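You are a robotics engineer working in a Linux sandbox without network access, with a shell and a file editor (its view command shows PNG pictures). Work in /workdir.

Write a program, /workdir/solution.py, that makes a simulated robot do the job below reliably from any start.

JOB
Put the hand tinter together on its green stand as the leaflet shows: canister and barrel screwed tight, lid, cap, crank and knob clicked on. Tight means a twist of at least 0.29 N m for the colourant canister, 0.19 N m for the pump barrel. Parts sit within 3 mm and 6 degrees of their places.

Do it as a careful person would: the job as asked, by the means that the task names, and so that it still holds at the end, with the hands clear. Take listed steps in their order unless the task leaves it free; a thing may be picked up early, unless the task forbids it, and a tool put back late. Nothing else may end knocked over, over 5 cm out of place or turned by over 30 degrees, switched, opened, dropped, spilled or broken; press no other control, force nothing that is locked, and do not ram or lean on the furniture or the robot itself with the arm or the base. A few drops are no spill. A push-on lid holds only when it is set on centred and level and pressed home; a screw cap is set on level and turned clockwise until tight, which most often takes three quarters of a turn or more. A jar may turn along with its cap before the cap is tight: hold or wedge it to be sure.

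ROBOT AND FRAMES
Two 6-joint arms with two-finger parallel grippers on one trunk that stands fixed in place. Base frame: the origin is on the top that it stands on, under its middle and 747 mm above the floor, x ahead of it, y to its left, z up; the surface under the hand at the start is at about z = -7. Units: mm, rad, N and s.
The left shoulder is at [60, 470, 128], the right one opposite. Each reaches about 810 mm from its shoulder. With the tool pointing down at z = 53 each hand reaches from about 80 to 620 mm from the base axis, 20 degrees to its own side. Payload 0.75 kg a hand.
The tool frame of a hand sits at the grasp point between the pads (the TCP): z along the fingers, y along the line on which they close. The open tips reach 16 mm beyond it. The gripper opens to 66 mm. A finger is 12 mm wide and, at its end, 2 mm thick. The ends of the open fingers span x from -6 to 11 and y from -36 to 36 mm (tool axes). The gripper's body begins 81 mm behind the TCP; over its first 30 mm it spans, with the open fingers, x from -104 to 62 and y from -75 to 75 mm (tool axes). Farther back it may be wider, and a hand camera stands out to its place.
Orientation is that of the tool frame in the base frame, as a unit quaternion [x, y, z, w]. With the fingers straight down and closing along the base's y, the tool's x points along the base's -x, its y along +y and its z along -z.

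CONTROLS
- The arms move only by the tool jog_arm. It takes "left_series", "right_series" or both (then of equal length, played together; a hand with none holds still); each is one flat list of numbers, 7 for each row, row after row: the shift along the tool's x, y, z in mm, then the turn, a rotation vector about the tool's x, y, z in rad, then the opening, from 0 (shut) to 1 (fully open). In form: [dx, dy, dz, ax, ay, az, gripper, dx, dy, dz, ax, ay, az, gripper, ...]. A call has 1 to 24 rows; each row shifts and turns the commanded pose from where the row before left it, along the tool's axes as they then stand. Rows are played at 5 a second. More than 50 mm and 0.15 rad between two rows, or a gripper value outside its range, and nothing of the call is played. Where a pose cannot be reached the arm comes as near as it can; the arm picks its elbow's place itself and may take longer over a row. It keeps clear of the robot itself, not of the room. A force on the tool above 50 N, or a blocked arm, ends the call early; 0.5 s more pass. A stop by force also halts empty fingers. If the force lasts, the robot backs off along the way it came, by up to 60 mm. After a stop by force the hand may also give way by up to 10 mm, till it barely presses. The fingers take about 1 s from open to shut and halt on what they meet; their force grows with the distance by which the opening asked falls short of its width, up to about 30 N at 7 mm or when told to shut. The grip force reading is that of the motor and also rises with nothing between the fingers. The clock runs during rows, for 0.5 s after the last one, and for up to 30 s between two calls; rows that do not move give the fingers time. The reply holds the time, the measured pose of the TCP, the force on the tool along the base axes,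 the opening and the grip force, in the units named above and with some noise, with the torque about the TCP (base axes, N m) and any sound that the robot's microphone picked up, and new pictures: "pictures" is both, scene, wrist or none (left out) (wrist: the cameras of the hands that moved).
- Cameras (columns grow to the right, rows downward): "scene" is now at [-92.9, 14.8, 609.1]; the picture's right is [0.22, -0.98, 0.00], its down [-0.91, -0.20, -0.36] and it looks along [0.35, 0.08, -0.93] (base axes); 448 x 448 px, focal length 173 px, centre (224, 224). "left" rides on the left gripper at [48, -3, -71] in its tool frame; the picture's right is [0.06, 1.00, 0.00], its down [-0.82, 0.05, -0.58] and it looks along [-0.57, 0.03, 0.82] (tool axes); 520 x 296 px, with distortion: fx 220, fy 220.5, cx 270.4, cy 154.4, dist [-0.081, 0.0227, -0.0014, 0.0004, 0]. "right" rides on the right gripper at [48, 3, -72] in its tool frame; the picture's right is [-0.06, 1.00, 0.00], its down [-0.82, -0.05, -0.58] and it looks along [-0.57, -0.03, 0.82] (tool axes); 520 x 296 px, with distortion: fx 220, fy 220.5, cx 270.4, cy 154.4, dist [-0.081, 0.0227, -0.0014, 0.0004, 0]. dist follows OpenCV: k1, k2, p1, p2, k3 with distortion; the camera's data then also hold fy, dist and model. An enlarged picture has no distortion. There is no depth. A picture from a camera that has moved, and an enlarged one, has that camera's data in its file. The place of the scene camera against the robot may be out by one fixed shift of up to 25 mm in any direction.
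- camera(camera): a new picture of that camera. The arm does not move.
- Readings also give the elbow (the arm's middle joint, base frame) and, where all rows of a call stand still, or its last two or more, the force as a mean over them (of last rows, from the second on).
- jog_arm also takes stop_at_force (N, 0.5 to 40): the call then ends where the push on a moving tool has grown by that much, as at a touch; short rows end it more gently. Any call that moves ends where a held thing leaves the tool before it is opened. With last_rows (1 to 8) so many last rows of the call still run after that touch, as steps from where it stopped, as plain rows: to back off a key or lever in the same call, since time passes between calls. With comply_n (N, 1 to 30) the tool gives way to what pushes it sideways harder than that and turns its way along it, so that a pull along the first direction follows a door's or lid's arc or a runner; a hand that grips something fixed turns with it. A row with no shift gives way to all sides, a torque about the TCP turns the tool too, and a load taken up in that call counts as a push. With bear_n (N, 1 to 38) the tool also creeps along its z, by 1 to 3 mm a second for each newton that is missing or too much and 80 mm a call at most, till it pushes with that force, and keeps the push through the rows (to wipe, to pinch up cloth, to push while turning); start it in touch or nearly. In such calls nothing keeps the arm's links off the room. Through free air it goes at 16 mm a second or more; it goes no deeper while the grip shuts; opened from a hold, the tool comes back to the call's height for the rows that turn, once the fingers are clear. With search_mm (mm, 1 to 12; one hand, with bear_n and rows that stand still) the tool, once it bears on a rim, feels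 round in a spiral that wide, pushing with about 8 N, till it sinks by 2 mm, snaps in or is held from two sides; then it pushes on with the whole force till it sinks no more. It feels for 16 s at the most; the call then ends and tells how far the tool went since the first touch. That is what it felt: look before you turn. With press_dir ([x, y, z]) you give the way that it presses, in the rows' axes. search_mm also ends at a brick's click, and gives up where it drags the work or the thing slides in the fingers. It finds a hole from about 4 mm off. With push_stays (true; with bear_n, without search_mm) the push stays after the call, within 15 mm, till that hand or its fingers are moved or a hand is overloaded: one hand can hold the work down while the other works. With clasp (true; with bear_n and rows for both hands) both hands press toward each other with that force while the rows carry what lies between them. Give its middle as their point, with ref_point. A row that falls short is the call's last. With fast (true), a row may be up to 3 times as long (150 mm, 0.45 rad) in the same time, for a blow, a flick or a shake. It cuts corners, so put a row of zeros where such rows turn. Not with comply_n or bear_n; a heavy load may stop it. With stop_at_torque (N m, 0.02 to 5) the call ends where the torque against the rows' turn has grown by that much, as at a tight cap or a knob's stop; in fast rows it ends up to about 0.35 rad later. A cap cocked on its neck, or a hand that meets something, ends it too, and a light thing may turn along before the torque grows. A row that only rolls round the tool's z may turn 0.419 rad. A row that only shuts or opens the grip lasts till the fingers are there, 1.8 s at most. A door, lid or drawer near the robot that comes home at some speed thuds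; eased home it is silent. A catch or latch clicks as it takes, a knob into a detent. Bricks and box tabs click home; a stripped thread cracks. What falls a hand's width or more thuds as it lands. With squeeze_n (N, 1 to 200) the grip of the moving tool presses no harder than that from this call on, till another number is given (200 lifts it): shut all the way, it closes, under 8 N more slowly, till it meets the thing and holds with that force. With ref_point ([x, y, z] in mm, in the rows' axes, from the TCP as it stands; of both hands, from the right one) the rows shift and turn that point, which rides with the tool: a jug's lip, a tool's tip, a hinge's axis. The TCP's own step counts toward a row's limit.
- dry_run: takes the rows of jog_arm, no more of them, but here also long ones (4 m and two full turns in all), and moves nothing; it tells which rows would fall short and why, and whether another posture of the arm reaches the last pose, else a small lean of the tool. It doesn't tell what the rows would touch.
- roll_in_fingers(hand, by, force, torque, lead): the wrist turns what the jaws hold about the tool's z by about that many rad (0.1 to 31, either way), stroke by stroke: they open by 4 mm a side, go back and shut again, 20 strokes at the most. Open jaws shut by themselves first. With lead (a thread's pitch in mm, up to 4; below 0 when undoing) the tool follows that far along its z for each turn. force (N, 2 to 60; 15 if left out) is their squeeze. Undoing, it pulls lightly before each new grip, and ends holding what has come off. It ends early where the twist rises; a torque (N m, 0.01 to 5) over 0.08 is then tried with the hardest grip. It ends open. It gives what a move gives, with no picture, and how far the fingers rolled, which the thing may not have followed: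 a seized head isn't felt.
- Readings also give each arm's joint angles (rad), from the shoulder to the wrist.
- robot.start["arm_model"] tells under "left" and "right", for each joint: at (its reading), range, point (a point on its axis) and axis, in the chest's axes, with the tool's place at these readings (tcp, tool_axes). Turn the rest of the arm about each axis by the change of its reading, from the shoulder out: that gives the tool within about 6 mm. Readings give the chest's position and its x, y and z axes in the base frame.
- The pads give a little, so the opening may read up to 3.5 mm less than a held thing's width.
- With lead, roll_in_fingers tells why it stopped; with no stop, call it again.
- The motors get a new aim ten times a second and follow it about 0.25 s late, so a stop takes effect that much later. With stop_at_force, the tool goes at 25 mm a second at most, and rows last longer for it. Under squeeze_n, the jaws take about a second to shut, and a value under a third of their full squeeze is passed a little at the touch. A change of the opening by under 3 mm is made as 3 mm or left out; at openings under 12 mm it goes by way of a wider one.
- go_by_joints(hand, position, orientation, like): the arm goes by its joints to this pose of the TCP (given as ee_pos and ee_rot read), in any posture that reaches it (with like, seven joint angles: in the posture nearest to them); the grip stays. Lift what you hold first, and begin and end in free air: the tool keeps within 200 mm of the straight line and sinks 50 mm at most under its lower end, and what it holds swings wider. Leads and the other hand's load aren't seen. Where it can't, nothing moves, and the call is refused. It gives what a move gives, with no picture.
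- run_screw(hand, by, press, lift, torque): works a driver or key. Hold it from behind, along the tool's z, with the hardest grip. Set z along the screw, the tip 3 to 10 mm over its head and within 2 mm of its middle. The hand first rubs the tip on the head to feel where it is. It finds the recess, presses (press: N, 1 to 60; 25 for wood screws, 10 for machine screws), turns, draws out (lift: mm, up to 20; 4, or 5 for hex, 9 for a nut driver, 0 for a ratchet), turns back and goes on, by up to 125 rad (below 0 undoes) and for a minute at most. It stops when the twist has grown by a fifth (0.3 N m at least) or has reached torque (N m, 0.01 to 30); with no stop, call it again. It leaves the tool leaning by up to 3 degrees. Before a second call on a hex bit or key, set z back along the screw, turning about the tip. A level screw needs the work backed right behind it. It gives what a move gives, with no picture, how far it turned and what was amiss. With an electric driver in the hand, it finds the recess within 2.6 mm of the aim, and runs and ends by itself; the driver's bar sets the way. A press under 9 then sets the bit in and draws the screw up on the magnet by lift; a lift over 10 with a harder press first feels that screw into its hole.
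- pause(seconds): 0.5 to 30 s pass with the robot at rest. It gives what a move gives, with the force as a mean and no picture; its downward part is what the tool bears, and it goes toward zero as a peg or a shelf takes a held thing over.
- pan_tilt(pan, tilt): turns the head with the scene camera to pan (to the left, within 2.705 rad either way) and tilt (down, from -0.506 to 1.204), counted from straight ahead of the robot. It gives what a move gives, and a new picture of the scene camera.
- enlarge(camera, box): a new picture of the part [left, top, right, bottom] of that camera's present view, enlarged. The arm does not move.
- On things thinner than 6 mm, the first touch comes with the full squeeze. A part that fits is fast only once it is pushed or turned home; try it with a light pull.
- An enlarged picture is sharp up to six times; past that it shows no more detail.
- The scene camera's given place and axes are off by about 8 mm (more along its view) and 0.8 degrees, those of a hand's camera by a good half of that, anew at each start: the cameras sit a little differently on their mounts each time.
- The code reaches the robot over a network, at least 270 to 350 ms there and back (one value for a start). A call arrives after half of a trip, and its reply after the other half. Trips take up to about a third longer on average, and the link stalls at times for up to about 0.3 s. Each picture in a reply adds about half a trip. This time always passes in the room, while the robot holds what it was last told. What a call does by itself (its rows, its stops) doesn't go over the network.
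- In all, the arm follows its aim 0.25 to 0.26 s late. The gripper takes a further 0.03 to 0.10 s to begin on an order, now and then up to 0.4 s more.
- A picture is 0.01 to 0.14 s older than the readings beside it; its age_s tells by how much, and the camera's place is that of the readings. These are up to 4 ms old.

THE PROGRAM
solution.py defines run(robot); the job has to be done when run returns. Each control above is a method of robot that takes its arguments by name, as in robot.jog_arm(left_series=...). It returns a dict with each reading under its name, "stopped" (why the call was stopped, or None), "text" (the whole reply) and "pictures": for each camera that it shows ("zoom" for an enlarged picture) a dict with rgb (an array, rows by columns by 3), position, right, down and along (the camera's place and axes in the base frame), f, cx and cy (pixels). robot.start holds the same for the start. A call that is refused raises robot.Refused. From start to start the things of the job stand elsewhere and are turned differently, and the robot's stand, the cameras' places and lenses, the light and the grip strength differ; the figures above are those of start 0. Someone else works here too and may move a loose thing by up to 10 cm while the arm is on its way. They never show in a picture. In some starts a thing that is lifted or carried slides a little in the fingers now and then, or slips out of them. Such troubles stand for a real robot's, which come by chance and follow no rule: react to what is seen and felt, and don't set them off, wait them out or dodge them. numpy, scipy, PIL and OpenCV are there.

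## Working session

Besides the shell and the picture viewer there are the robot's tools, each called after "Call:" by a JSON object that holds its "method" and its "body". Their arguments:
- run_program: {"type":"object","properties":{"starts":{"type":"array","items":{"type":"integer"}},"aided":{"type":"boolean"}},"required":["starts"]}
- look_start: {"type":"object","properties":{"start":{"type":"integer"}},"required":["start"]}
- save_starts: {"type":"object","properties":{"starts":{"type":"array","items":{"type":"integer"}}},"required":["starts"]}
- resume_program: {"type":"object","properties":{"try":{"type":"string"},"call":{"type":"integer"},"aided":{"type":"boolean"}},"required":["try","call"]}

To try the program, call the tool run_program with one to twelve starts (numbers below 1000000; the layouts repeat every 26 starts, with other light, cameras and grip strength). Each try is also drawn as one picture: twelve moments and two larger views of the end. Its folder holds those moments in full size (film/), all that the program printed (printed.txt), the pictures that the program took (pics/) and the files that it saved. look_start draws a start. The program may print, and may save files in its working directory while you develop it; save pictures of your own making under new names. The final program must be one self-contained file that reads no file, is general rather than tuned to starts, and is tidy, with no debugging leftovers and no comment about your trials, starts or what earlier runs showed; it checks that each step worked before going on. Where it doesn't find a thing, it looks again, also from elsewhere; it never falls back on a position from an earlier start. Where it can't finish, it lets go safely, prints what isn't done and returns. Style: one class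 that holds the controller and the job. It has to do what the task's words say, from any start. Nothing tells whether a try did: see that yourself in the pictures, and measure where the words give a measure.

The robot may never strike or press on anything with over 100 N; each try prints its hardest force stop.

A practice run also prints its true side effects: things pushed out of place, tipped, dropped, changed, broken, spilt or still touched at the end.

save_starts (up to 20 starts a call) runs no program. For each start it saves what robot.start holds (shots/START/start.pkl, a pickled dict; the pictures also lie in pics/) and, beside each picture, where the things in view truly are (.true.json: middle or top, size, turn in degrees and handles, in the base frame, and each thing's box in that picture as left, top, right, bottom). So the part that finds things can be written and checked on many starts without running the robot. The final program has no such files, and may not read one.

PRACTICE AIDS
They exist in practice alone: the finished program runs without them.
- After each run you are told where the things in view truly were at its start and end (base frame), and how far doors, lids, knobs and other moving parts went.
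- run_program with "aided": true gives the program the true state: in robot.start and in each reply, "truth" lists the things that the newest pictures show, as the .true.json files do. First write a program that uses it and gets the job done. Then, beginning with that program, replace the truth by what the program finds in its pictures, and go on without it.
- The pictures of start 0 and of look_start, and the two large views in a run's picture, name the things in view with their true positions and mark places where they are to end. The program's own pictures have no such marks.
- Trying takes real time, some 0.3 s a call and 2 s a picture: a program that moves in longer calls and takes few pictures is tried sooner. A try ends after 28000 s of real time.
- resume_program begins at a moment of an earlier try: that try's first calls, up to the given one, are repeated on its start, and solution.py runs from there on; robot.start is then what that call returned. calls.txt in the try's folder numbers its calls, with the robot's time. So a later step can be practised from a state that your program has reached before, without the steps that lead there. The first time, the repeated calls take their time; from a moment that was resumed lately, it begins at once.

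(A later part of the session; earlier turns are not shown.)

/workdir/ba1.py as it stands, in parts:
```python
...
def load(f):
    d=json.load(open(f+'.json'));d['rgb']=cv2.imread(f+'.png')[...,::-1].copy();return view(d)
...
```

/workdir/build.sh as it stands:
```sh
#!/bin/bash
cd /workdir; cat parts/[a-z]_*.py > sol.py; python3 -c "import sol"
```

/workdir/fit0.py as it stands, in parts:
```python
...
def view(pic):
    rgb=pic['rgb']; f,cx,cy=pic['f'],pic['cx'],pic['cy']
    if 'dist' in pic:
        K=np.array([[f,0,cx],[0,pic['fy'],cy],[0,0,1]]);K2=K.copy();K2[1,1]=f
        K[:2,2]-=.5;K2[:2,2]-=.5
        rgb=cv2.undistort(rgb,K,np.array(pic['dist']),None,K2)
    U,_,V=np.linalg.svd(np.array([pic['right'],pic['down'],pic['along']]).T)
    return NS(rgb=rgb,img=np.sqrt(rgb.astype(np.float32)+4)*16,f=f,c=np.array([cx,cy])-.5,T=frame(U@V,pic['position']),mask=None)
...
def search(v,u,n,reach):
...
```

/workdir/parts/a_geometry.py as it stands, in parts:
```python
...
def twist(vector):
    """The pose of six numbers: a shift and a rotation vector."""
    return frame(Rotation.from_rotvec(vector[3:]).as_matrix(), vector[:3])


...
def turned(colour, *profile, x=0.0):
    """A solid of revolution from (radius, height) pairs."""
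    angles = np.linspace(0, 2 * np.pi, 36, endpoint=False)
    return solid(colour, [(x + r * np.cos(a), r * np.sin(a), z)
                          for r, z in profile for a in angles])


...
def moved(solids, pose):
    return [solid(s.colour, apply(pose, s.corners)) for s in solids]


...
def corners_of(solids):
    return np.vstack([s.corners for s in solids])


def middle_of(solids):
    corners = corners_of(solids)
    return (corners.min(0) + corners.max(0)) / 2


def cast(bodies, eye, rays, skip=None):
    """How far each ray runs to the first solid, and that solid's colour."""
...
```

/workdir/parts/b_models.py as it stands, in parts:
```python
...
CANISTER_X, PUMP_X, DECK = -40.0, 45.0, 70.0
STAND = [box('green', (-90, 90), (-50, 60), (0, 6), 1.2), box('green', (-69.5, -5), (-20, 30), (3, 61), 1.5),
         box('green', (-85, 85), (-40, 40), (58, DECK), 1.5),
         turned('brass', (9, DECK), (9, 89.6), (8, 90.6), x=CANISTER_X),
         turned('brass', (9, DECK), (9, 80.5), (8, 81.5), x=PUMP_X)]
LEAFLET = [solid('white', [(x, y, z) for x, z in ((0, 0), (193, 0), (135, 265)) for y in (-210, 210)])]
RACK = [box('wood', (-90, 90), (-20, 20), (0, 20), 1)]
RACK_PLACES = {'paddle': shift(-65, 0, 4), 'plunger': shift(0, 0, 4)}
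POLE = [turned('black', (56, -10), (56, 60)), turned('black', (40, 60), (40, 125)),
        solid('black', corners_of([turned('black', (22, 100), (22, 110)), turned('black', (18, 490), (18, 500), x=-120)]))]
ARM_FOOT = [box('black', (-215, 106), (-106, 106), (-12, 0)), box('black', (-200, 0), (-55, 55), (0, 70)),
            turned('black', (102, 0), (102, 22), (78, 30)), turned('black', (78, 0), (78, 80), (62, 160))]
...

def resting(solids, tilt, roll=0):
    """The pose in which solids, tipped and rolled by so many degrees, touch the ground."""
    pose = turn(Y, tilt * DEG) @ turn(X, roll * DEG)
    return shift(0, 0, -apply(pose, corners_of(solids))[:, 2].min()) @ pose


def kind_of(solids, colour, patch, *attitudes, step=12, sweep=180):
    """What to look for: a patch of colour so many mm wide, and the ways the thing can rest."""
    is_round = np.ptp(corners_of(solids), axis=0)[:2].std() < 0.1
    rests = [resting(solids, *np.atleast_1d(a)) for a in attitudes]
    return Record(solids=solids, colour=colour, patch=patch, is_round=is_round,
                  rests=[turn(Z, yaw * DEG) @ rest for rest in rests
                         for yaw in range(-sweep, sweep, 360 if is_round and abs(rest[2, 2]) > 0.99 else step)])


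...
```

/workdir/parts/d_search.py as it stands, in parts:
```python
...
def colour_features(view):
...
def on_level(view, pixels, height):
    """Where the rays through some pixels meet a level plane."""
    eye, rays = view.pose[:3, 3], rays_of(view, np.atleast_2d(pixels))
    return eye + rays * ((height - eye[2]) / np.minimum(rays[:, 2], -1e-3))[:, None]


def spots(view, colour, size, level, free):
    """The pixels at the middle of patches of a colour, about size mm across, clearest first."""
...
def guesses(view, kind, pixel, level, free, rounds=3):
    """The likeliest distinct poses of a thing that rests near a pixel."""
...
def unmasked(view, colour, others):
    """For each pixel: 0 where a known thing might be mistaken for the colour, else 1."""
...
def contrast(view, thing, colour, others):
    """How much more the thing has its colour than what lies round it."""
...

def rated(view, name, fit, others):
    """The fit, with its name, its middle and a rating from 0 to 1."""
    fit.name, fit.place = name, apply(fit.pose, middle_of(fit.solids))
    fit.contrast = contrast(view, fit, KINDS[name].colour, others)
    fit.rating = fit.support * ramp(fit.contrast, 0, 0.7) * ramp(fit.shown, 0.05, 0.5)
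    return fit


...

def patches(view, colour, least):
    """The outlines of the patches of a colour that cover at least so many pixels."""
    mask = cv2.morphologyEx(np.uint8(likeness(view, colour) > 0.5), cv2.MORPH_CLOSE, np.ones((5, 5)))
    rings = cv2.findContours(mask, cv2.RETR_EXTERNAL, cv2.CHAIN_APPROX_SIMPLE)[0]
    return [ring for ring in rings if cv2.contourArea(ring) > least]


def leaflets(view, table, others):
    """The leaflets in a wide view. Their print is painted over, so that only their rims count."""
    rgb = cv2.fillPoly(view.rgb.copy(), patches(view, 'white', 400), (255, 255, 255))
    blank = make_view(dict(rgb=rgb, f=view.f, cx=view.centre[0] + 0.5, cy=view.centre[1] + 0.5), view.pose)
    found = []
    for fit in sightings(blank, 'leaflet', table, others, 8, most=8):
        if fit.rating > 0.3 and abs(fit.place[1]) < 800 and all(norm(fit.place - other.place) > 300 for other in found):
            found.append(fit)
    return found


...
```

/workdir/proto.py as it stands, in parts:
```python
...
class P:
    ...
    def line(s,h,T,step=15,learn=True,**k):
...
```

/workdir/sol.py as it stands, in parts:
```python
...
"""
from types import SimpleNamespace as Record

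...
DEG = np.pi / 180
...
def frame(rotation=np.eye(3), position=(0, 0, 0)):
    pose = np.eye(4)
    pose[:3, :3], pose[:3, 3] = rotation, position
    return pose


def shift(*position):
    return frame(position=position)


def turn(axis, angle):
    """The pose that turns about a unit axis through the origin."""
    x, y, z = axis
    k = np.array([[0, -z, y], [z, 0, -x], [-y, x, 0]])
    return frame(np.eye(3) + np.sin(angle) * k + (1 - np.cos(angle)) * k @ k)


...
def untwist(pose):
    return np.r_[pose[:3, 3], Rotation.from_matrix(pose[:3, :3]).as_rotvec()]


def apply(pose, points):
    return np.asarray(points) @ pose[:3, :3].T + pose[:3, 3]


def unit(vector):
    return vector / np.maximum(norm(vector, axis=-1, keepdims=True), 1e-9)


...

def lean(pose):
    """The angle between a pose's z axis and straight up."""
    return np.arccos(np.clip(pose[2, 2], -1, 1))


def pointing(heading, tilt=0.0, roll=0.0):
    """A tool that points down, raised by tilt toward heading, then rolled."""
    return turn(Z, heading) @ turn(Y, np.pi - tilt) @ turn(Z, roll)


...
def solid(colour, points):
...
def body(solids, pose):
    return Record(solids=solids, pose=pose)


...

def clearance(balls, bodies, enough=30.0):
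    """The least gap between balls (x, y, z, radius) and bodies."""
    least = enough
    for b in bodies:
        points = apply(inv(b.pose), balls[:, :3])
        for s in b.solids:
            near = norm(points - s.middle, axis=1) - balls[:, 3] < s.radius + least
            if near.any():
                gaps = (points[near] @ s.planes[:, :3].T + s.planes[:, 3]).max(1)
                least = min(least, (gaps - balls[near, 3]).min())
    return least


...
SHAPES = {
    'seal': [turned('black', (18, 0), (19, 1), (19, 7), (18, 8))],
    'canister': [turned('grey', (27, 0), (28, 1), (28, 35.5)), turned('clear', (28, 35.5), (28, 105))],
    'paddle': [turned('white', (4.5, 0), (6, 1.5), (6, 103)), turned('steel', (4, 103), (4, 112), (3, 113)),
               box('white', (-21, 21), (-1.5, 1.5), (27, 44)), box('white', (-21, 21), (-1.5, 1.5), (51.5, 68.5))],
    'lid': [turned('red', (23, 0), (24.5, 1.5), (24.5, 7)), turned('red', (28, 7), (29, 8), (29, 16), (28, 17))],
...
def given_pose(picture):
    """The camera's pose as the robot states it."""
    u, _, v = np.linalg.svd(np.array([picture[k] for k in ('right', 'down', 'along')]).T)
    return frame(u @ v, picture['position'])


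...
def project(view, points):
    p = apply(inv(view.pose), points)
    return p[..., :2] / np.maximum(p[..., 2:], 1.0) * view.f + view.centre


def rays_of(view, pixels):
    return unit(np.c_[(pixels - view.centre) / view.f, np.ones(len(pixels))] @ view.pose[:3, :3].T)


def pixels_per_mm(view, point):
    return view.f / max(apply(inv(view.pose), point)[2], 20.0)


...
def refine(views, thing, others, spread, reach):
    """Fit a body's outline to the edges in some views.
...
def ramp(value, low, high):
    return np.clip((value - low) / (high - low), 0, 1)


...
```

```bash
cd /workdir && python3 - <<'E'
p='parts/a_geometry.py';s=open(p).read()
s=s.replace('''    """The pose that turns about a unit axis through the origin."""
    x, y, z = axis
    k = np.array([[0, -z, y], [z, 0, -x], [-y, x, 0]])
    return frame(np.eye(3) + np.sin(angle) * k + (1 - np.cos(angle)) * k @ k)
''','''    """The pose that turns about a unit axis through the origin; many angles give many poses."""
    x, y, z = axis
    k = np.array([[0, -z, y, 0], [z, 0, -x, 0], [-y, x, 0, 0], [0, 0, 0, 0]])
    angle = np.asarray(angle)[..., None, None]
    return np.eye(4) + np.sin(angle) * k + (1 - np.cos(angle)) * (k @ k)
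''')
a=s.index('def lean(pose)');b=s.index('def pointing')
s=s[:a]+'''def aligning(a, b):
    """The least turn that takes one unit vector to another."""
    return turn(unit(np.cross(a, b)), np.arccos(np.clip(a @ b, -1, 1)))


def between(start, end, step):
    """Poses along a straight line, at most step mm apart, without the first."""
    way, spin = end[:3, 3] - start[:3, 3], untwist(inv(start) @ end)[3:]
    shares = np.linspace(0, 1, int(max(norm(way) / step, norm(spin) / 0.12)) + 2)[1:]
    poses = start @ turn(unit(spin), norm(spin) * shares)
    poses[:, :3, 3] += shares[:, None] * way
    return poses


'''+s[b:]
a=s.index('def clearance')
s=s[:a]+'''def clearance(balls, bodies, enough=25.0):
    """For each set of balls (x, y, z, radius), the least gap to some bodies."""
    points, radii = balls.reshape(-1, 4)[:, :3], balls.reshape(-1, 4)[:, 3]
    gaps = np.full(len(points), float(enough))
    if not len(points):
        return np.zeros(0)
    low, high = points.T - radii - enough, points.T + radii + enough
    least, most = low.min(1), high.max(1)
    for b in bodies:
        for s in b.solids:
            corners = apply(b.pose, s.corners)
            first, last = corners.min(0), corners.max(0)
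            if np.all(first < most) and np.all(last > least):
                near = np.flatnonzero(((first[:, None] < high) & (last[:, None] > low)).all(0))
                planes = s.planes @ inv(b.pose)
                outside = (points[near] @ planes[:, :3].T + planes[:, 3]).max(1)
                gaps[near] = np.minimum(gaps[near], outside - radii[near])
    return gaps.reshape(balls.shape[:-1]).min(-1)


def placed(poses, balls):
    """The same balls at each of many poses."""
    points = balls[:, :3] @ np.swapaxes(poses[..., :3, :3], -1, -2) + poses[..., None, :3, 3]
    return np.concatenate([points, np.broadcast_to(balls[:, 3:], points.shape[:-1] + (1,))], -1)


def skin(solids):
    """Small balls spread over some solids."""
    points = []
    for s in solids:
        corners = s.corners[::max(1, len(s.corners) // 30)]
        low, high = s.corners[:, 2].min(), s.corners[:, 2].max()
        points += [corners] + [corners[::2] * (1, 1, 0) + z * Z for z in np.arange(low + 14, high - 5, 14)]
    return np.c_[np.vstack(points), np.ones(sum(map(len, points)))]

'''
open(p,'w').write(s)
E
cat > parts/e_arm.py <<'E'

# ---------------------------------------------------------------- the arms

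SIDES = ('left', 'right')
SHOULDER = {'left': np.array([60.0, 470, 128]), 'right': np.array([60.0, -470, 128])}
PARKED = {'left': shift(230, 560, 330) @ pointing(0), 'right': shift(230, -560, 330) @ pointing(0)}
JOINT_SIGN = {'left': np.array([-1, 1, 1, -1, 1, -1]), 'right': np.ones(6)}
JOINT_LOW = np.array([-3.0, -1.75, 0.3, -2.9, 0.25, -2.95])
JOINT_HIGH = np.array([3.0, 1.18, 2.95, 2.9, 2.14, 2.95])
UPPER_ARM, FOREARM, HAND = np.array([59.55, 0, 300]), 300.0, 199.75
TIP, PAD_X, WIDEST = 16.0, 3.5, 66.0
HAND_LENS = Record(f=220.0, centre=np.array([270.4, 154.4]), size=np.array([520, 296]))


def links(side, q):
    """The poses of the upper arm, the forearm and the tool, for one or many sets of joint angles."""
    q = np.moveaxis(q, -1, 0)
    upper = shift(*SHOULDER[side]) @ turn(Z, q[0]) @ turn(Y, q[1])
    fore = upper @ shift(*UPPER_ARM) @ turn(Y, q[2] - np.pi / 2)
    wrist = fore @ shift(FOREARM, 0, 0) @ turn(X, q[3]) @ turn(Y, q[4]) @ turn(X, q[5])
    return upper, fore, wrist @ shift(HAND, 0, 0) @ turn(Y, np.pi / 2)


def forward(side, q):
    return links(side, q)[2]


@np.errstate(invalid='ignore')
def inverse(side, tool):
    """The joint angles for one or many tool poses, elbow up and wrist bent; NaN out of reach."""
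    x, y, z = np.moveaxis(tool[..., :3, 3] - tool[..., :3, 2] * HAND - SHOULDER[side], -1, 0)
    out, upper = np.hypot(x, y), norm(UPPER_ARM)
    span = np.hypot(out, z)
    rise = np.arctan2(out, z) - np.arccos((upper ** 2 + span ** 2 - FOREARM ** 2) / (2 * upper * span))
    fall = np.arctan2(out - upper * np.sin(rise), z - upper * np.cos(rise))
    swing, lift = np.arctan2(y, x), rise - np.arctan2(UPPER_ARM[0], UPPER_ARM[2])
    m = np.moveaxis(turn(Y, np.pi / 2 - fall) @ turn(Z, -swing) @ tool @ turn(Y, -np.pi / 2), (-2, -1), (0, 1))
    return np.stack([swing, lift, fall - lift, np.arctan2(m[1, 0], -m[2, 0]),
                     np.arccos(np.clip(m[0, 0], -1, 1)), np.arctan2(m[0, 1], m[0, 2])], -1)


def joints_in(reading, side):
    return np.delete(reading[side + '_joint angles'], 2) * JOINT_SIGN[side]


def lag(q, way):
    """How far weight and friction leave the joints from their command, after moving the given way."""
    fore, hand = np.sin(q[1] + q[2]), np.sin(q[1] + q[2] + q[4])
    out = 306 * np.sin(q[1] + 0.196) + 300 * fore
    sag = np.array([0, 0.039 * out + 4 * hand, 10 * fore + 4 * hand, 0, 1 + 4 * hand, 0])
    return (sag - way * np.array([4.5, 0.027 * out, 9 * fore, 3, 2.5, 4.5])) / 1000


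def awkwardness(q):
    """A cost for postures near the end of a joint, a stretched elbow or a straight wrist."""
    room = np.minimum(q - JOINT_LOW, JOINT_HIGH - q)
    return 3 * ramp(room, 0.3, 0).sum(-1) + 1.5 * ramp(abs(q[..., 3]), 0.8, 2.5)


def fingers(width, length=60.0):
    """The two wedges of a gripper, in the tool frame."""
    return [solid('black', [(x, sign * (width / 2 + y), 15.8 - s) for s in (0, length)
                            for x in (-1.4 - 0.345 * s, 8.55 + 0.203 * s)
                            for y in (0.08 + 0.092 * s, 1.84 + 0.432 * s)]) for sign in (-1, 1)]


def hand_balls(width):
    """Balls that fill a gripper, in the tool frame."""
    finger = [(x, width / 2 + 0.96 + 0.262 * s, 15.8 - s, 0.88 + 0.17 * s) for s in (1, 4, 8, 13, 19, 26, 34, 43, 53)
              for x in np.linspace(-0.8 - 0.23 * s, 7.9 + 0.09 * s, 4)]
    finger += [(x, width / 2 + y, z, 15) for x in (-12, 12) for y in (18, 28) for z in (-56, -72)]
    rail = [(x, y, -95, 20) for x in (-13, 13) for y in np.linspace(-61, 61, 7)]
    camera = [(48, 0, -72, 20), (32, 0, -80, 15)]
    bracket = [(x, y, -129, 30) for x in (-82, -56) for y in (-8, 8)]
    wrist = [(0, 0, z, 42) for z in (-125, -155, -185, -215)]
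    return np.vstack([finger, np.multiply(finger, (1, -1, 1, 1)), rail, camera, bracket, wrist])


def arm_balls(side, q, at_tool):
    upper, fore, tool = links(side, q)
    return np.concatenate([placed(upper, np.array([(0, 0, 200, 40), (20, 0, 260, 45), (60, 0, 300, 45)])),
                           placed(fore, np.array([(x, 0, 0, 40) for x in (55, 110, 165, 220, 260)])),
                           placed(tool, at_tool)], -2)


# ---------------------------------------------------------------- grasps

# Where a part may be held, the best place first: its width and height there, and how far the tips pass it.
SITES = {
    'seal': [(38, 4, 2), (38, 5, 1)],
    'canister': [(56, 80, 6), (56, 58, 6), (56, 36, 6), (56, 18, 6)],
    'paddle': [(12, 90, 4)],
    'lid': [(58, 12, 4.5), (58, 13, 2)],
    'crank': [(22, 10.5, 4), (22, 12, 2)],
    'valve': [(16, 18.5, 4), (16, 19, 2)],
    'barrel': [(30, 75, 6), (30, 52, 6), (36, 18, 5)],
    'plunger': [(12, 82, 4), (12, 58, 3), (12, 35, 3)],
    'cap': [(34, 12.5, 4.5), (34, 13, 2)],
    'collar': [(24, 7.5, 4), (24, 9, 2.5)],
    'knob': [(30, 19, 4), (30, 19, 2)],
}


@lru_cache(None)
def grasps_of(name):
    """All ways to hold a part. Those with the same key differ only by the part's symmetry."""
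    rows = []
    for rank, (width, height, beyond) in enumerate(SITES[name]):
        opening = min(WIDEST, width + (9 if name == 'crank' else 14))
        slant, around, roll = (a.ravel() for a in np.meshgrid(
            (0, 15, 30, 40, 48, 56, 70, 90, 110, 126, 138), range(0, 360, 15), (0, 180)))
        tools = (shift(0, 0, height) @ pointing(around * DEG, slant * DEG, roll * DEG)
                 @ shift(-PAD_X, 0, beyond - TIP))
        gap = clearance(placed(tools, hand_balls(opening)), [body(SHAPES[name], np.eye(4))], 4)
        key = ((rank * 360 + slant) * 360 + roll) * 360 + around % {'crank': 360, 'paddle': 180}.get(name, 1)
        cost = 1.5 * rank + slant / 8 + 4 - gap
        rows += [(*row, width, opening) for *row, free in zip(tools, key, cost, gap > 0.8) if free]
    return Record(**dict(zip(('tools', 'key', 'cost', 'width', 'opening'), map(np.array, zip(*rows)))))

E
sed -i 's/^from types import/from functools import lru_cache\nfrom itertools import product\nfrom types import/' parts/a_geometry.py; ./build.sh; python3 -c "
from sol import *
import time
for n in SITES:
    t=time.time();g=grasps_of(n);print(n,len(g.key),round(time.time()-t,2))
q=np.random.uniform(JOINT_LOW,JOINT_HIGH,(1000,6));q[:,1]=abs(q[:,1])*.5;q[:,2]*=.6;e=abs(inverse('left',forward('left',q))-q).max(1);print(np.nanpercentile(e,[50,90]),inverse('left',PARKED['left']),len(hand_balls(20)),{n:len(skin(s)) for n,s in SHAPES.items()})
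"
```

```text
seal 1056 0.02
canister 1752 0.05
paddle 462 0.01
lid 1056 0.03
crank 642 0.02
valve 1056 0.02
barrel 1416 0.02
plunger 1560 0.03
cap 1056 0.02
collar 1056 0.01
knob 1056 0.02
[6.66133815e-16 3.44169138e-15] [ 4.86899232e-01 -4.85383371e-01  1.68570192e+00 -5.74341281e-18
  1.94127411e+00  4.86899232e-01] 112 {'seal': 36, 'canister': 180, 'paddle': 196, 'lid': 72, 'crank': 98, 'valve': 72, 'barrel': 162, 'plunger': 198, 'cap': 72, 'collar': 36, 'knob': 72}
```

```bash
cd /workdir && python3 - <<'E'
p='parts/a_geometry.py';s=open(p).read()
a=s.index('def aligning');b=s.index('def between');s=s[:a]+s[b:]
open(p,'w').write(s)
p='parts/b_models.py';s=open(p).read()
a=s.index('def kind_of')
s=s[:a]+'''def kind_of(solids, colour, patch, usual, *attitudes, step=12, sweep=180):
    """What to look for: a patch of colour so many mm wide, the share of the outline
    that usually shows as an edge, and the ways in which the thing can rest."""
    is_round = np.ptp(corners_of(solids), axis=0)[:2].std() < 0.1
    rests = [resting(solids, *np.atleast_1d(a)) for a in attitudes]
    return Record(solids=solids, colour=colour, patch=patch, usual=usual, is_round=is_round,
                  rests=[turn(Z, yaw * DEG) @ rest for rest in rests
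                         for yaw in ([0] if is_round and abs(rest[2, 2]) > 0.99 else range(-sweep, sweep, step))])


def rack_with(*names):
    showing = {'paddle': SHAPES['paddle'], 'plunger': [turned('white', (11, 16), (11, 16.2)), *SHAPES['plunger'][1:]]}
    return kind_of(RACK + [s for name in names for s in moved(showing[name], RACK_PLACES[name])],
                   'white', 25, 0.62, 0, step=4)


STAND_KIND = kind_of(STAND, 'green', 80, 0.9, 0, step=6)
LEAFLET_KIND = kind_of(LEAFLET, 'white', 250, 0.8, 0, step=4, sweep=60)
RACK_KINDS = {names: rack_with(*names) for names in (('paddle', 'plunger'), ('plunger',), ('paddle',))}
KINDS = {
    'seal': kind_of(SHAPES['seal'], 'black', 36, 0.95, 0),
    'canister': kind_of(SHAPES['canister'], 'grey', 45, 0.6, 0, 90, 180, step=8),
    'paddle': kind_of(SHAPES['paddle'], 'white', 35, 0.7, (104, 90), (76, 90), step=8),
    'lid': kind_of(SHAPES['lid'], 'red', 50, 0.8, 0, 180),
    'crank': kind_of(SHAPES['crank'], 'black', 30, 0.8, 0, (8, 90), (8, -90)),
    'valve': kind_of(SHAPES['valve'], 'brass', 17, 0.9, 0, 90, 180, step=20),
    'barrel': kind_of(SHAPES['barrel'], 'grey', 32, 0.62, 0, 92.6, 180, step=8),
    'plunger': kind_of(SHAPES['plunger'], 'white', 20, 0.7, 0, 93.8, step=5),
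    'cap': kind_of(SHAPES['cap'], 'blue', 30, 0.8, 0, 49, 90, 180, step=20),
    'collar': kind_of(SHAPES['collar'], 'yellow', 23, 0.9, 0, 90, step=20),
    'knob': kind_of(SHAPES['knob'], 'red', 28, 0.85, 0, 70, 90, 180, step=20),
}


def step_of(name, x, on, entry, rest, home, torque=0.0, tips=0.0):
    """A step of the leaflet. The part goes at x, on the things named. Its foot may touch them from
    the height entry on, comes to rest at rest, and is screwed with a torque, or pressed with the
    fingertips so far apart, to the height home."""
    return Record(name=name, x=x, on=on.split(), entry=entry, rest=rest, home=home, torque=torque, tips=tips)


STEPS = [
    step_of('seal', CANISTER_X, 'stand', 91, 70, 70),
    step_of('canister', CANISTER_X, 'stand seal', 91, 84, 78, torque=0.29),
    step_of('paddle', CANISTER_X, 'stand canister', 183, 94, 94),
    step_of('lid', CANISTER_X, 'stand canister', 207, 177.5, 176.5, tips=30),
    step_of('crank', CANISTER_X, 'lid', 207, 198, 197, tips=11),
    step_of('valve', PUMP_X, 'stand', 82, 71, 71),
    step_of('barrel', PUMP_X, 'stand', 95, 76, 70, torque=0.19),
    step_of('plunger', PUMP_X, 'stand barrel', 165, 98, 98),
    step_of('cap', PUMP_X, 'stand barrel', 204, 159.5, 158.5, tips=22),
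    step_of('collar', PUMP_X, 'lid cap', 204, 176, 176),
    step_of('knob', PUMP_X, 'lid cap collar', 204, 195, 194, tips=5),
]

'''
s=s.replace('''def resting(solids, tilt, roll=0):
    """The pose in which solids, tipped and rolled by so many degrees, touch the ground."""
    pose = turn(Y, tilt * DEG) @ turn(X, roll * DEG)''','''def resting(solids, tilt, roll=0, spin=0):
    """The pose in which solids, turned by so many degrees, touch the ground."""
    pose = turn(Y, tilt * DEG) @ turn(X, roll * DEG) @ turn(Z, spin * DEG)''').replace("(104, 90), (76, 90)","(90, 0, 78), (90, 0, 102)")
open(p,'w').write(s)
p='parts/d_search.py';s=open(p).read()
a=s.index('def rated');b=s.index('def patches')
s=s[:a]+'''def rated(view, kind, fit, others):
    """The fit, with its middle and a rating that is near 1 where the thing truly is."""
    fit.place = apply(fit.pose, middle_of(fit.solids))
    fit.rating = (fit.support / kind.usual * ramp(contrast(view, fit, kind.colour, others), 0, 0.65)
                  * ramp(fit.shown, 0.05, 0.45))
    return fit


def best_of(fits):
    return max(fits, key=lambda fit: fit.rating, default=Record(rating=0.0))


def sighting(view, kind, pixel, level, others, free, doubt):
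    """The best fit of a thing that rests near a pixel, on a level known within doubt."""
    fits = []
    for pose in guesses(view, kind, pixel, level, free):
        reach = max(3.5, 0.1 * kind.patch, 3 / pixels_per_mm(view, pose[:3, 3]))
        spin = 0.001 if kind.is_round and abs(pose[2, 2]) > 0.99 else 0.15
        fit = refine([view], body(kind.solids, pose), others, [8 + doubt, 8 + doubt, doubt, 0.01, 0.01, spin], reach)
        fit.level = level
        fits.append(rated(view, kind, fit, others))
    return best_of(fits)


def levels_at(view, pixel, table, others):
    """The heights on which a thing at a pixel may rest: the table, or a flat top that is seen there."""
    eye, ray = view.pose[:3, 3], rays_of(view, pixel[None])
    depth, _ = cast([b for b in others if b.solids is STAND or b.solids is RACK], eye, ray)
    height = eye[2] + ray[0, 2] * depth[0] - table
    return [table] + [table + top for top in (6, 20, DECK) if abs(height - top) < 6]


def sightings(view, kind, table, others, doubt, most=5):
    """The fits of a thing at the clearest patches of its colour on the table."""
    free = unmasked(view, kind.colour, others)
    pixels = [pixel for pixel in spots(view, kind.colour, kind.patch, table.height, free)
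              if table.rim is None or inset(table, on_level(view, pixel, table.height + 20)[0]) > -25]
    return [sighting(view, kind, pixel, level, others, free, doubt)
            for pixel in pixels[:most] for level in levels_at(view, pixel, table.height, others)]


def inset(table, point):
    """How far a point lies inside the table's rim."""
    return cv2.pointPolygonTest(table.rim, (float(point[0]), float(point[1])), True)


def table_rim(view, height, near):
    """The outline of the table: the patch that has the colour of the ground round a point."""
    c = colour_features(view)
    ring = near * (1, 1, 0) + turned('', (150, height), (200, height + 1)).corners
    at = tuple(np.int32(np.clip(project(view, ring), 0, view.size - 1)).T[::-1])
    warmth, tint, bright = (np.median(a[at]) for a in (c.warmth, c.tint, c.bright))
    mask = (abs(c.warmth - warmth) < 0.06 + 0.2 * warmth) & (abs(c.tint - tint) < 0.1) & (c.bright > 0.5 * bright)
    _, labels = cv2.connectedComponents(cv2.morphologyEx(np.uint8(mask), cv2.MORPH_OPEN, np.ones((5, 5))))
    pixels = np.argwhere(labels == np.bincount(labels[at], labels[at] > 0).argmax())[:, ::-1]
    return cv2.convexHull(np.float32(np.clip(on_level(view, pixels, height)[:, :2], -900, 900)))


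'''+s[b:]
s=s.replace('''    for fit in sightings(blank, 'leaflet', table, others, 8, most=8):
        if fit.rating > 0.3 and abs(fit.place[1]) < 800 and''','''    for fit in sorted(sightings(blank, LEAFLET_KIND, table, others, 8, most=8), key=lambda fit: -fit.rating):
        if fit.rating > 0.4 and abs(fit.place[1]) < 800 and''')
open(p,'w').write(s)
E
cat > parts/f_control.py <<'E'

# ---------------------------------------------------------------- calibration

# What is measured at each start: for each arm six joint offsets and six errors of its camera's
# mount, six errors of the scene camera, and the stand's x, y, z and heading.
SLOTS = {'left': np.arange(12), 'right': np.arange(12, 24), 'scene': np.arange(24, 30), 'stand': np.arange(30, 34)}
ARM_DOUBT = np.r_[np.array([0.6, 0.6, 0.6, 2, 2, 2]) * DEG, 4, 4, 4, [0.5 * DEG] * 3]
DOUBT = np.r_[ARM_DOUBT, ARM_DOUBT, 15, 15, 15, [0.8 * DEG] * 3, 1e3, 1e3, 5, 10]
NOMINAL = np.r_[np.zeros(32), -5, 0]


def true_poses(shot, errors):
    """Where the camera, and the tool that it rides on, were for a picture."""
    own = errors[SLOTS[shot.camera]]
    camera = shot.given @ twist(own[-6:])
    if shot.camera == 'scene':
        return camera, None
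    correction = forward(shot.camera, shot.q + own[:6]) @ inv(forward(shot.camera, shot.q))
    return correction @ camera, correction @ shot.tool


def stand_pose(errors):
    x, y, z, heading = errors[SLOTS['stand']]
    return shift(x, y, z) @ turn(Z, heading)


def adjusted(errors, free, sightings_):
    """The errors that best explain the edges seen of the stand and the fingers."""
    def misfit(values):
        trial = errors.copy()
        trial[free] = values
        parts = [((trial - NOMINAL) / DOUBT)[free]]
        for shot, solids, m in sightings_:
            camera, tool = true_poses(shot, trial)
            world = apply(stand_pose(trial) if solids is STAND else tool, m.points)
            pixels = project(Record(pose=camera, f=m.view.f, centre=m.view.centre), world)
            error = ((pixels - m.targets) * m.normals).sum(1) / 0.6
            parts.append(error / (1 + (error / 2) ** 2) ** 0.25 * np.sqrt(m.weight * min(1, 40 / len(error))))
        return np.concatenate(parts)
    result = errors.copy()
    result[free] = least_squares(misfit, errors[free], x_scale='jac', ftol=1e-5).x
    return result


# ---------------------------------------------------------------- the controller and the job

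NEAR, FAR = 50.0, 110.0
DEAD_BAND = np.array([0.5, 0.6, 0.6, 1.2, 1.2, 4]) / 1000
TOUCH = 7.0


class Mishap(Exception):
    """Something went wrong that another attempt may put right."""


class Assembler:
    """Drives both arms. The left one assembles; the right one brings what is beyond its reach."""

    def __init__(self, robot):
        self.robot, self.reading = robot, robot.start
        self.errors, self.bias = NOMINAL.copy(), np.zeros(3)
        self.hands = {}
        for side in SIDES:
            q = joints_in(self.reading, side)
            self.hands[side] = Record(command=q - lag(q, 0), way=np.zeros(6, int), trim=np.zeros((3, 6)),
                                      mount=inv(forward(side, q)) @ given_pose(robot.start['pictures'][side]),
                                      opening=WIDEST, load=None, calibrated=False)
        self.table = Record(height=NOMINAL[32], rim=None)
        self.trunk = [body(POLE, np.eye(4))] + [body(ARM_FOOT, shift(*SHOULDER[side][:2], 0)) for side in SIDES]
        self.furniture, self.rack, self.loose, self.mounted = [], [], {}, {}
        self.last_seen, self.false_places, self.bad_grasps = {}, [], []
        self.clicked = False
        self.random = np.random.default_rng(0)

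    # ------------------------------------------------------------ state

    def joints(self, side):
        return joints_in(self.reading, side) + self.offsets(side)

    def offsets(self, side):
        return self.errors[SLOTS[side][:6]]

    def read_tool(self, side):
        return frame(forward(side, joints_in(self.reading, side))[:3, :3], self.reading[side + '_ee_pos'])

    def tool(self, side):
        read = forward(side, joints_in(self.reading, side))
        return forward(side, self.joints(side)) @ inv(read) @ self.read_tool(side)

    def mount(self, side):
        return self.hands[side].mount @ twist(self.errors[SLOTS[side][6:]])

    def on_stand(self, x, height):
        return shift(*self.bias) @ stand_pose(self.errors) @ shift(x, 0, height)

    def fixed(self):
        return [*self.trunk, *self.furniture, *self.rack, *self.mounted.values()]

    def obstacles(self, but=None):
        return self.fixed() + [part for name, part in self.loose.items() if name != but]

    def reaches(self, side, q):
        return np.all((q - self.offsets(side) > JOINT_LOW) & (q - self.offsets(side) < JOINT_HIGH), -1)

    def room(self, side, q, opening=None):
        """For each posture, the least gap between the arm with its load and anything else."""
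        hand = self.hands[side]
        at_tool = hand_balls(self.reading[side + '_width'] if opening is None else opening)
        if hand.load:
            at_tool = np.vstack([at_tool, placed(hand.load.pose, skin(hand.load.solids))])
        gaps, valid = np.full(len(q), -np.inf), self.reaches(side, q)
        balls = arm_balls(side, q[valid], at_tool)
        above = (balls[..., 2] - balls[..., 3]).min(-1) - self.table.height
        gaps[valid] = np.minimum(clearance(balls, self.obstacles()), above)
        return gaps

    # ------------------------------------------------------------ motion

    def jog(self, side, rows, **options):
        """Play rows of six numbers. Tells whether a stop that was asked for came."""
        hand = self.hands[side]
        series = np.c_[rows, np.full(len(rows), hand.opening / WIDEST)]
        for first in range(0, len(series), 24):
            chunk = series[first:first + 24].ravel().tolist()
            self.reading = self.robot.jog_arm(**{side + '_series': chunk}, **options)
            self.clicked |= bool(re.search('heard:.*(snap|click)', self.reading['text']))
            stopped = self.reading['stopped'] or ''
            if stopped:
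                hand.command = joints_in(self.reading, side)
            if hand.load and ('left the tool' in stopped or self.reading[side + '_width'] < hand.load.width / 2):
                self.stay(side, rows[first + 24:], stopped)
                self.last_seen[hand.load.name], hand.load = self.tool(side)[:3, 3], None
                raise Mishap('it slipped out of the fingers')
            if 'passed its limit' in stopped and 'stop_at_force' not in options or 'blocked' in stopped:
                raise Mishap('the hand met something')
            if stopped:
                return True
        return False

    def stay(self, side, unplayed, stopped):
        """Take rows that will not be played any more out of the remembered command."""
        if not stopped:
            pose = forward(side, self.hands[side].command)
            for row in unplayed[::-1]:
                pose = pose @ inv(twist(row))
            self.hands[side].command = inverse(side, pose)

    def follow(self, side, path, learn=False, **options):
        """Move through some postures, commanding each joint ahead by what it will lag."""
        hand, joints = self.hands[side], np.arange(6)
        if np.isnan(path).any():
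            raise Mishap('a pose is out of reach')
        last, used, poses = self.joints(side), np.zeros(6, bool), [forward(side, hand.command)]
        for q in path:
            moves = abs(q - last) > DEAD_BAND
            hand.way = np.where(moves, np.sign(q - last), hand.way).astype(int)
            ahead = q - self.offsets(side) - lag(q, hand.way) - hand.trim[hand.way, joints]
            hand.command, last, used = np.where(moves, ahead, hand.command), np.where(moves, q, last), used | moves
            poses.extend(between(poses[-1], forward(side, hand.command), 45, 0.145))
        stopped = self.jog(side, [untwist(inv(a) @ b) for a, b in zip(poses, poses[1:])], **options)
        if learn and not stopped:
            q = joints_in(self.reading, side)
            hand.trim[hand.way[used], joints[used]] = np.clip(q - hand.command - lag(q, hand.way), -0.04, 0.04)[used]
        return stopped

    def glide(self, side, goal, step=10.0, **options):
        """Move the tool along a straight line."""
        return self.follow(side, inverse(side, between(self.tool(side), goal, step)), **options)

    def arrive(self, side, goal, way, **options):
        """Come to a pose exactly, along a direction, so that friction always acts the same way."""
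        for distances in ((16, 8, 4, 0), (10, 4, 0), (10, 4, 0)):
            for distance in distances:
                if self.glide(side, shift(*-way * distance) @ goal, 5, learn=True, **options):
                    return True
            if norm(np.cross(self.tool(side)[:3, 3] - goal[:3, 3], way)) < 1:
                break
        return False

    def leg(self, side, start, end, step):
        """Postures on the straight way between two, with the tool's steps about so long."""
        tools = forward(side, np.linspace(start, end, 9))
        length = max(norm(np.diff(tools[:, :3, 3], axis=0), axis=1).max(),
                     250 * max(map(angle_between, tools, tools[1:]))) * 8
        return np.linspace(start, end, int(length / step) + 2)

    def route(self, side, end):
        """The corners of a free way to a posture."""
        start = self.joints(side)
        margin = 1e-3 + np.zeros(6)
        start = np.clip(start, JOINT_LOW + self.offsets(side) + margin, JOINT_HIGH + self.offsets(side) - margin)
        first, last = self.room(side, np.array([start, end]))
        if last < -2:
            raise Mishap('there is no room for the hand')

        def raised(q, height):
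            tool = forward(side, q)
            inward = unit((SHOULDER[side] - tool[:3, 3]) * (1, 1, 0))
            options = inverse(side, np.array([shift(*height * Z + back * inward) @ tool for back in (0, 40, 90)]))
            return list(options[self.reaches(side, options)][:1])

        def detours():
            yield []
            rise = forward(side, end)[2, 3] - forward(side, start)[2, 3]
            for extra in (0, 50, 110, 180):
                yield raised((start + end) / 2, abs(rise) / 2 + extra + 20)
                yield raised(start, max(rise, 0) + extra) + raised(end, max(-rise, 0) + extra)
            for _ in range(150):
                share, (up, over, down) = self.random.random(6), self.random.random(3) * (150, 250, 150)
                middle = start + (end - start) * share + self.random.normal(0, 0.25, 6)
                yield raised(start, up) + raised(middle, over) + raised(end, down)

        best = (-np.inf, None)
        for count, corners in enumerate(detours()):
            corners = [start, *corners, end]
            path = np.vstack([self.leg(side, a, b, 12)[1:] for a, b in zip(corners, corners[1:])])
            gone = 12 * np.arange(len(path))
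            wanted = np.minimum(np.minimum(first + 0.1 * gone, last + 0.1 * gone[::-1]) - 1, 22)
            spare = ((self.room(side, path) - wanted) / np.maximum(wanted, 4)).min()
            best = max(best, (spare, corners), key=lambda b: b[0])
            if best[0] > -0.01 * min(count, 60):
                return best[1]
        raise Mishap('there is no free way')

    def travel(self, side, goal):
        """Move through free air to a tool pose."""
        corners = self.route(side, inverse(side, goal))
        self.hands[side].trim *= 0.5
        for start, end in zip(corners, corners[1:]):
            if abs(end - start).max() > 0.003:
                shares = np.linspace(0, 1, len(self.leg(side, start, end, 24)) + 1)[1:, None]
                self.follow(side, start + (end - start) * (shares - np.sin(2 * np.pi * shares) / 16))
        if norm(self.tool(side)[:3, 3] - goal[:3, 3]) > 25:
            raise Mishap('the arm fell short')

    def grip(self, side, opening, **options):
        self.hands[side].opening = opening
        self.jog(side, np.zeros((1, 6)), **options)

    def withdraw(self, side):
        """Draw the hand back along its fingers or upward, whichever has more room."""
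        tool = self.tool(side)
        goals = [goal for d in (NEAR, NEAR / 2) for goal in (tool @ shift(0, 0, -d), shift(0, 0, d) @ tool)]
        rooms = [min(self.room(side, inverse(side, between(tool, goal, 6))).min(), 0) for goal in goals]
        if np.isfinite(max(rooms)):
            self.glide(side, goals[np.argmax(rooms)], 8)

    def park(self, side):
        if norm(self.tool(side)[:3, 3] - PARKED[side][:3, 3]) > 60:
            self.travel(side, PARKED[side])

    def call_on(self, side):
        """Clear the other arm away, and have this one calibrated."""
        self.park(SIDES[side == 'left'])
        if not self.hands[side].calibrated:
            self.calibrate(side, SLOTS[side], [])

E
sed -i 's/^from functools/import re\nfrom functools/; s/def between(start, end, step):/def between(start, end, step, angle=0.1):/; s/norm(spin) \/ 0.12/norm(spin) \/ angle/; s/at most step mm apart/at most step and angle apart/' parts/a_geometry.py; ./build.sh; grep -h "stopped" runs/03[0-4]_start0/printed.txt 2>/dev/null| head -3; python3 - <<'E'
import pickle,glob,re
for f in sorted(glob.glob('/workdir/runs/0[0-3]*_start0/log.pkl')):
    for n,k,r in pickle.load(open(f,'rb')):
        if 'passed its' in (r.get('stopped') or ''): print(f[14:17],k.get('stop_at_force'),r['stopped'][30:90])
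E
```

```text
jog {'stop_at_torque': 0.15} t543 [235.9 176.8 146.7] F [-0.6, 1.4, 2.6] T [-0.14, 0.02, -0.25] w 28.6 30.0 ['stopped in row 6 (left hand): the torque grew by the amount asked; the commanded pose is now the measured one']
stopped in row 6 (left hand): the torque grew by the amount asked; the commanded pose is now the measured one 0.123299272131385
jog {'bear_n': 6, 'search_mm': 4} t903 [239.1 169.8 223.1] F [-0.1, 0.8, 3.2] T [0.02, 0.04, -0.01] w 28.3 30.1 ['the left tool went since the first touch: [-2.5, 1.3, -9.0]', 'stopped in row 2 (left hand): it sank and bears again, or is held from two sides; the commanded pose is now the measured one']
009 None the force on the tool passed its limit at 58 N (the readings
009 None the force on the tool passed its limit at 61 N (the readings
013 None  the force on the tool passed its limit at 50 N (the reading
013 None  the force on the tool passed its limit at 50 N (the reading
013 None the force on the tool passed its limit at 59 N (the readings
013 None the force on the tool passed its limit at 56 N (the readings
013 None the force on the tool passed its limit at 55 N (the readings
```

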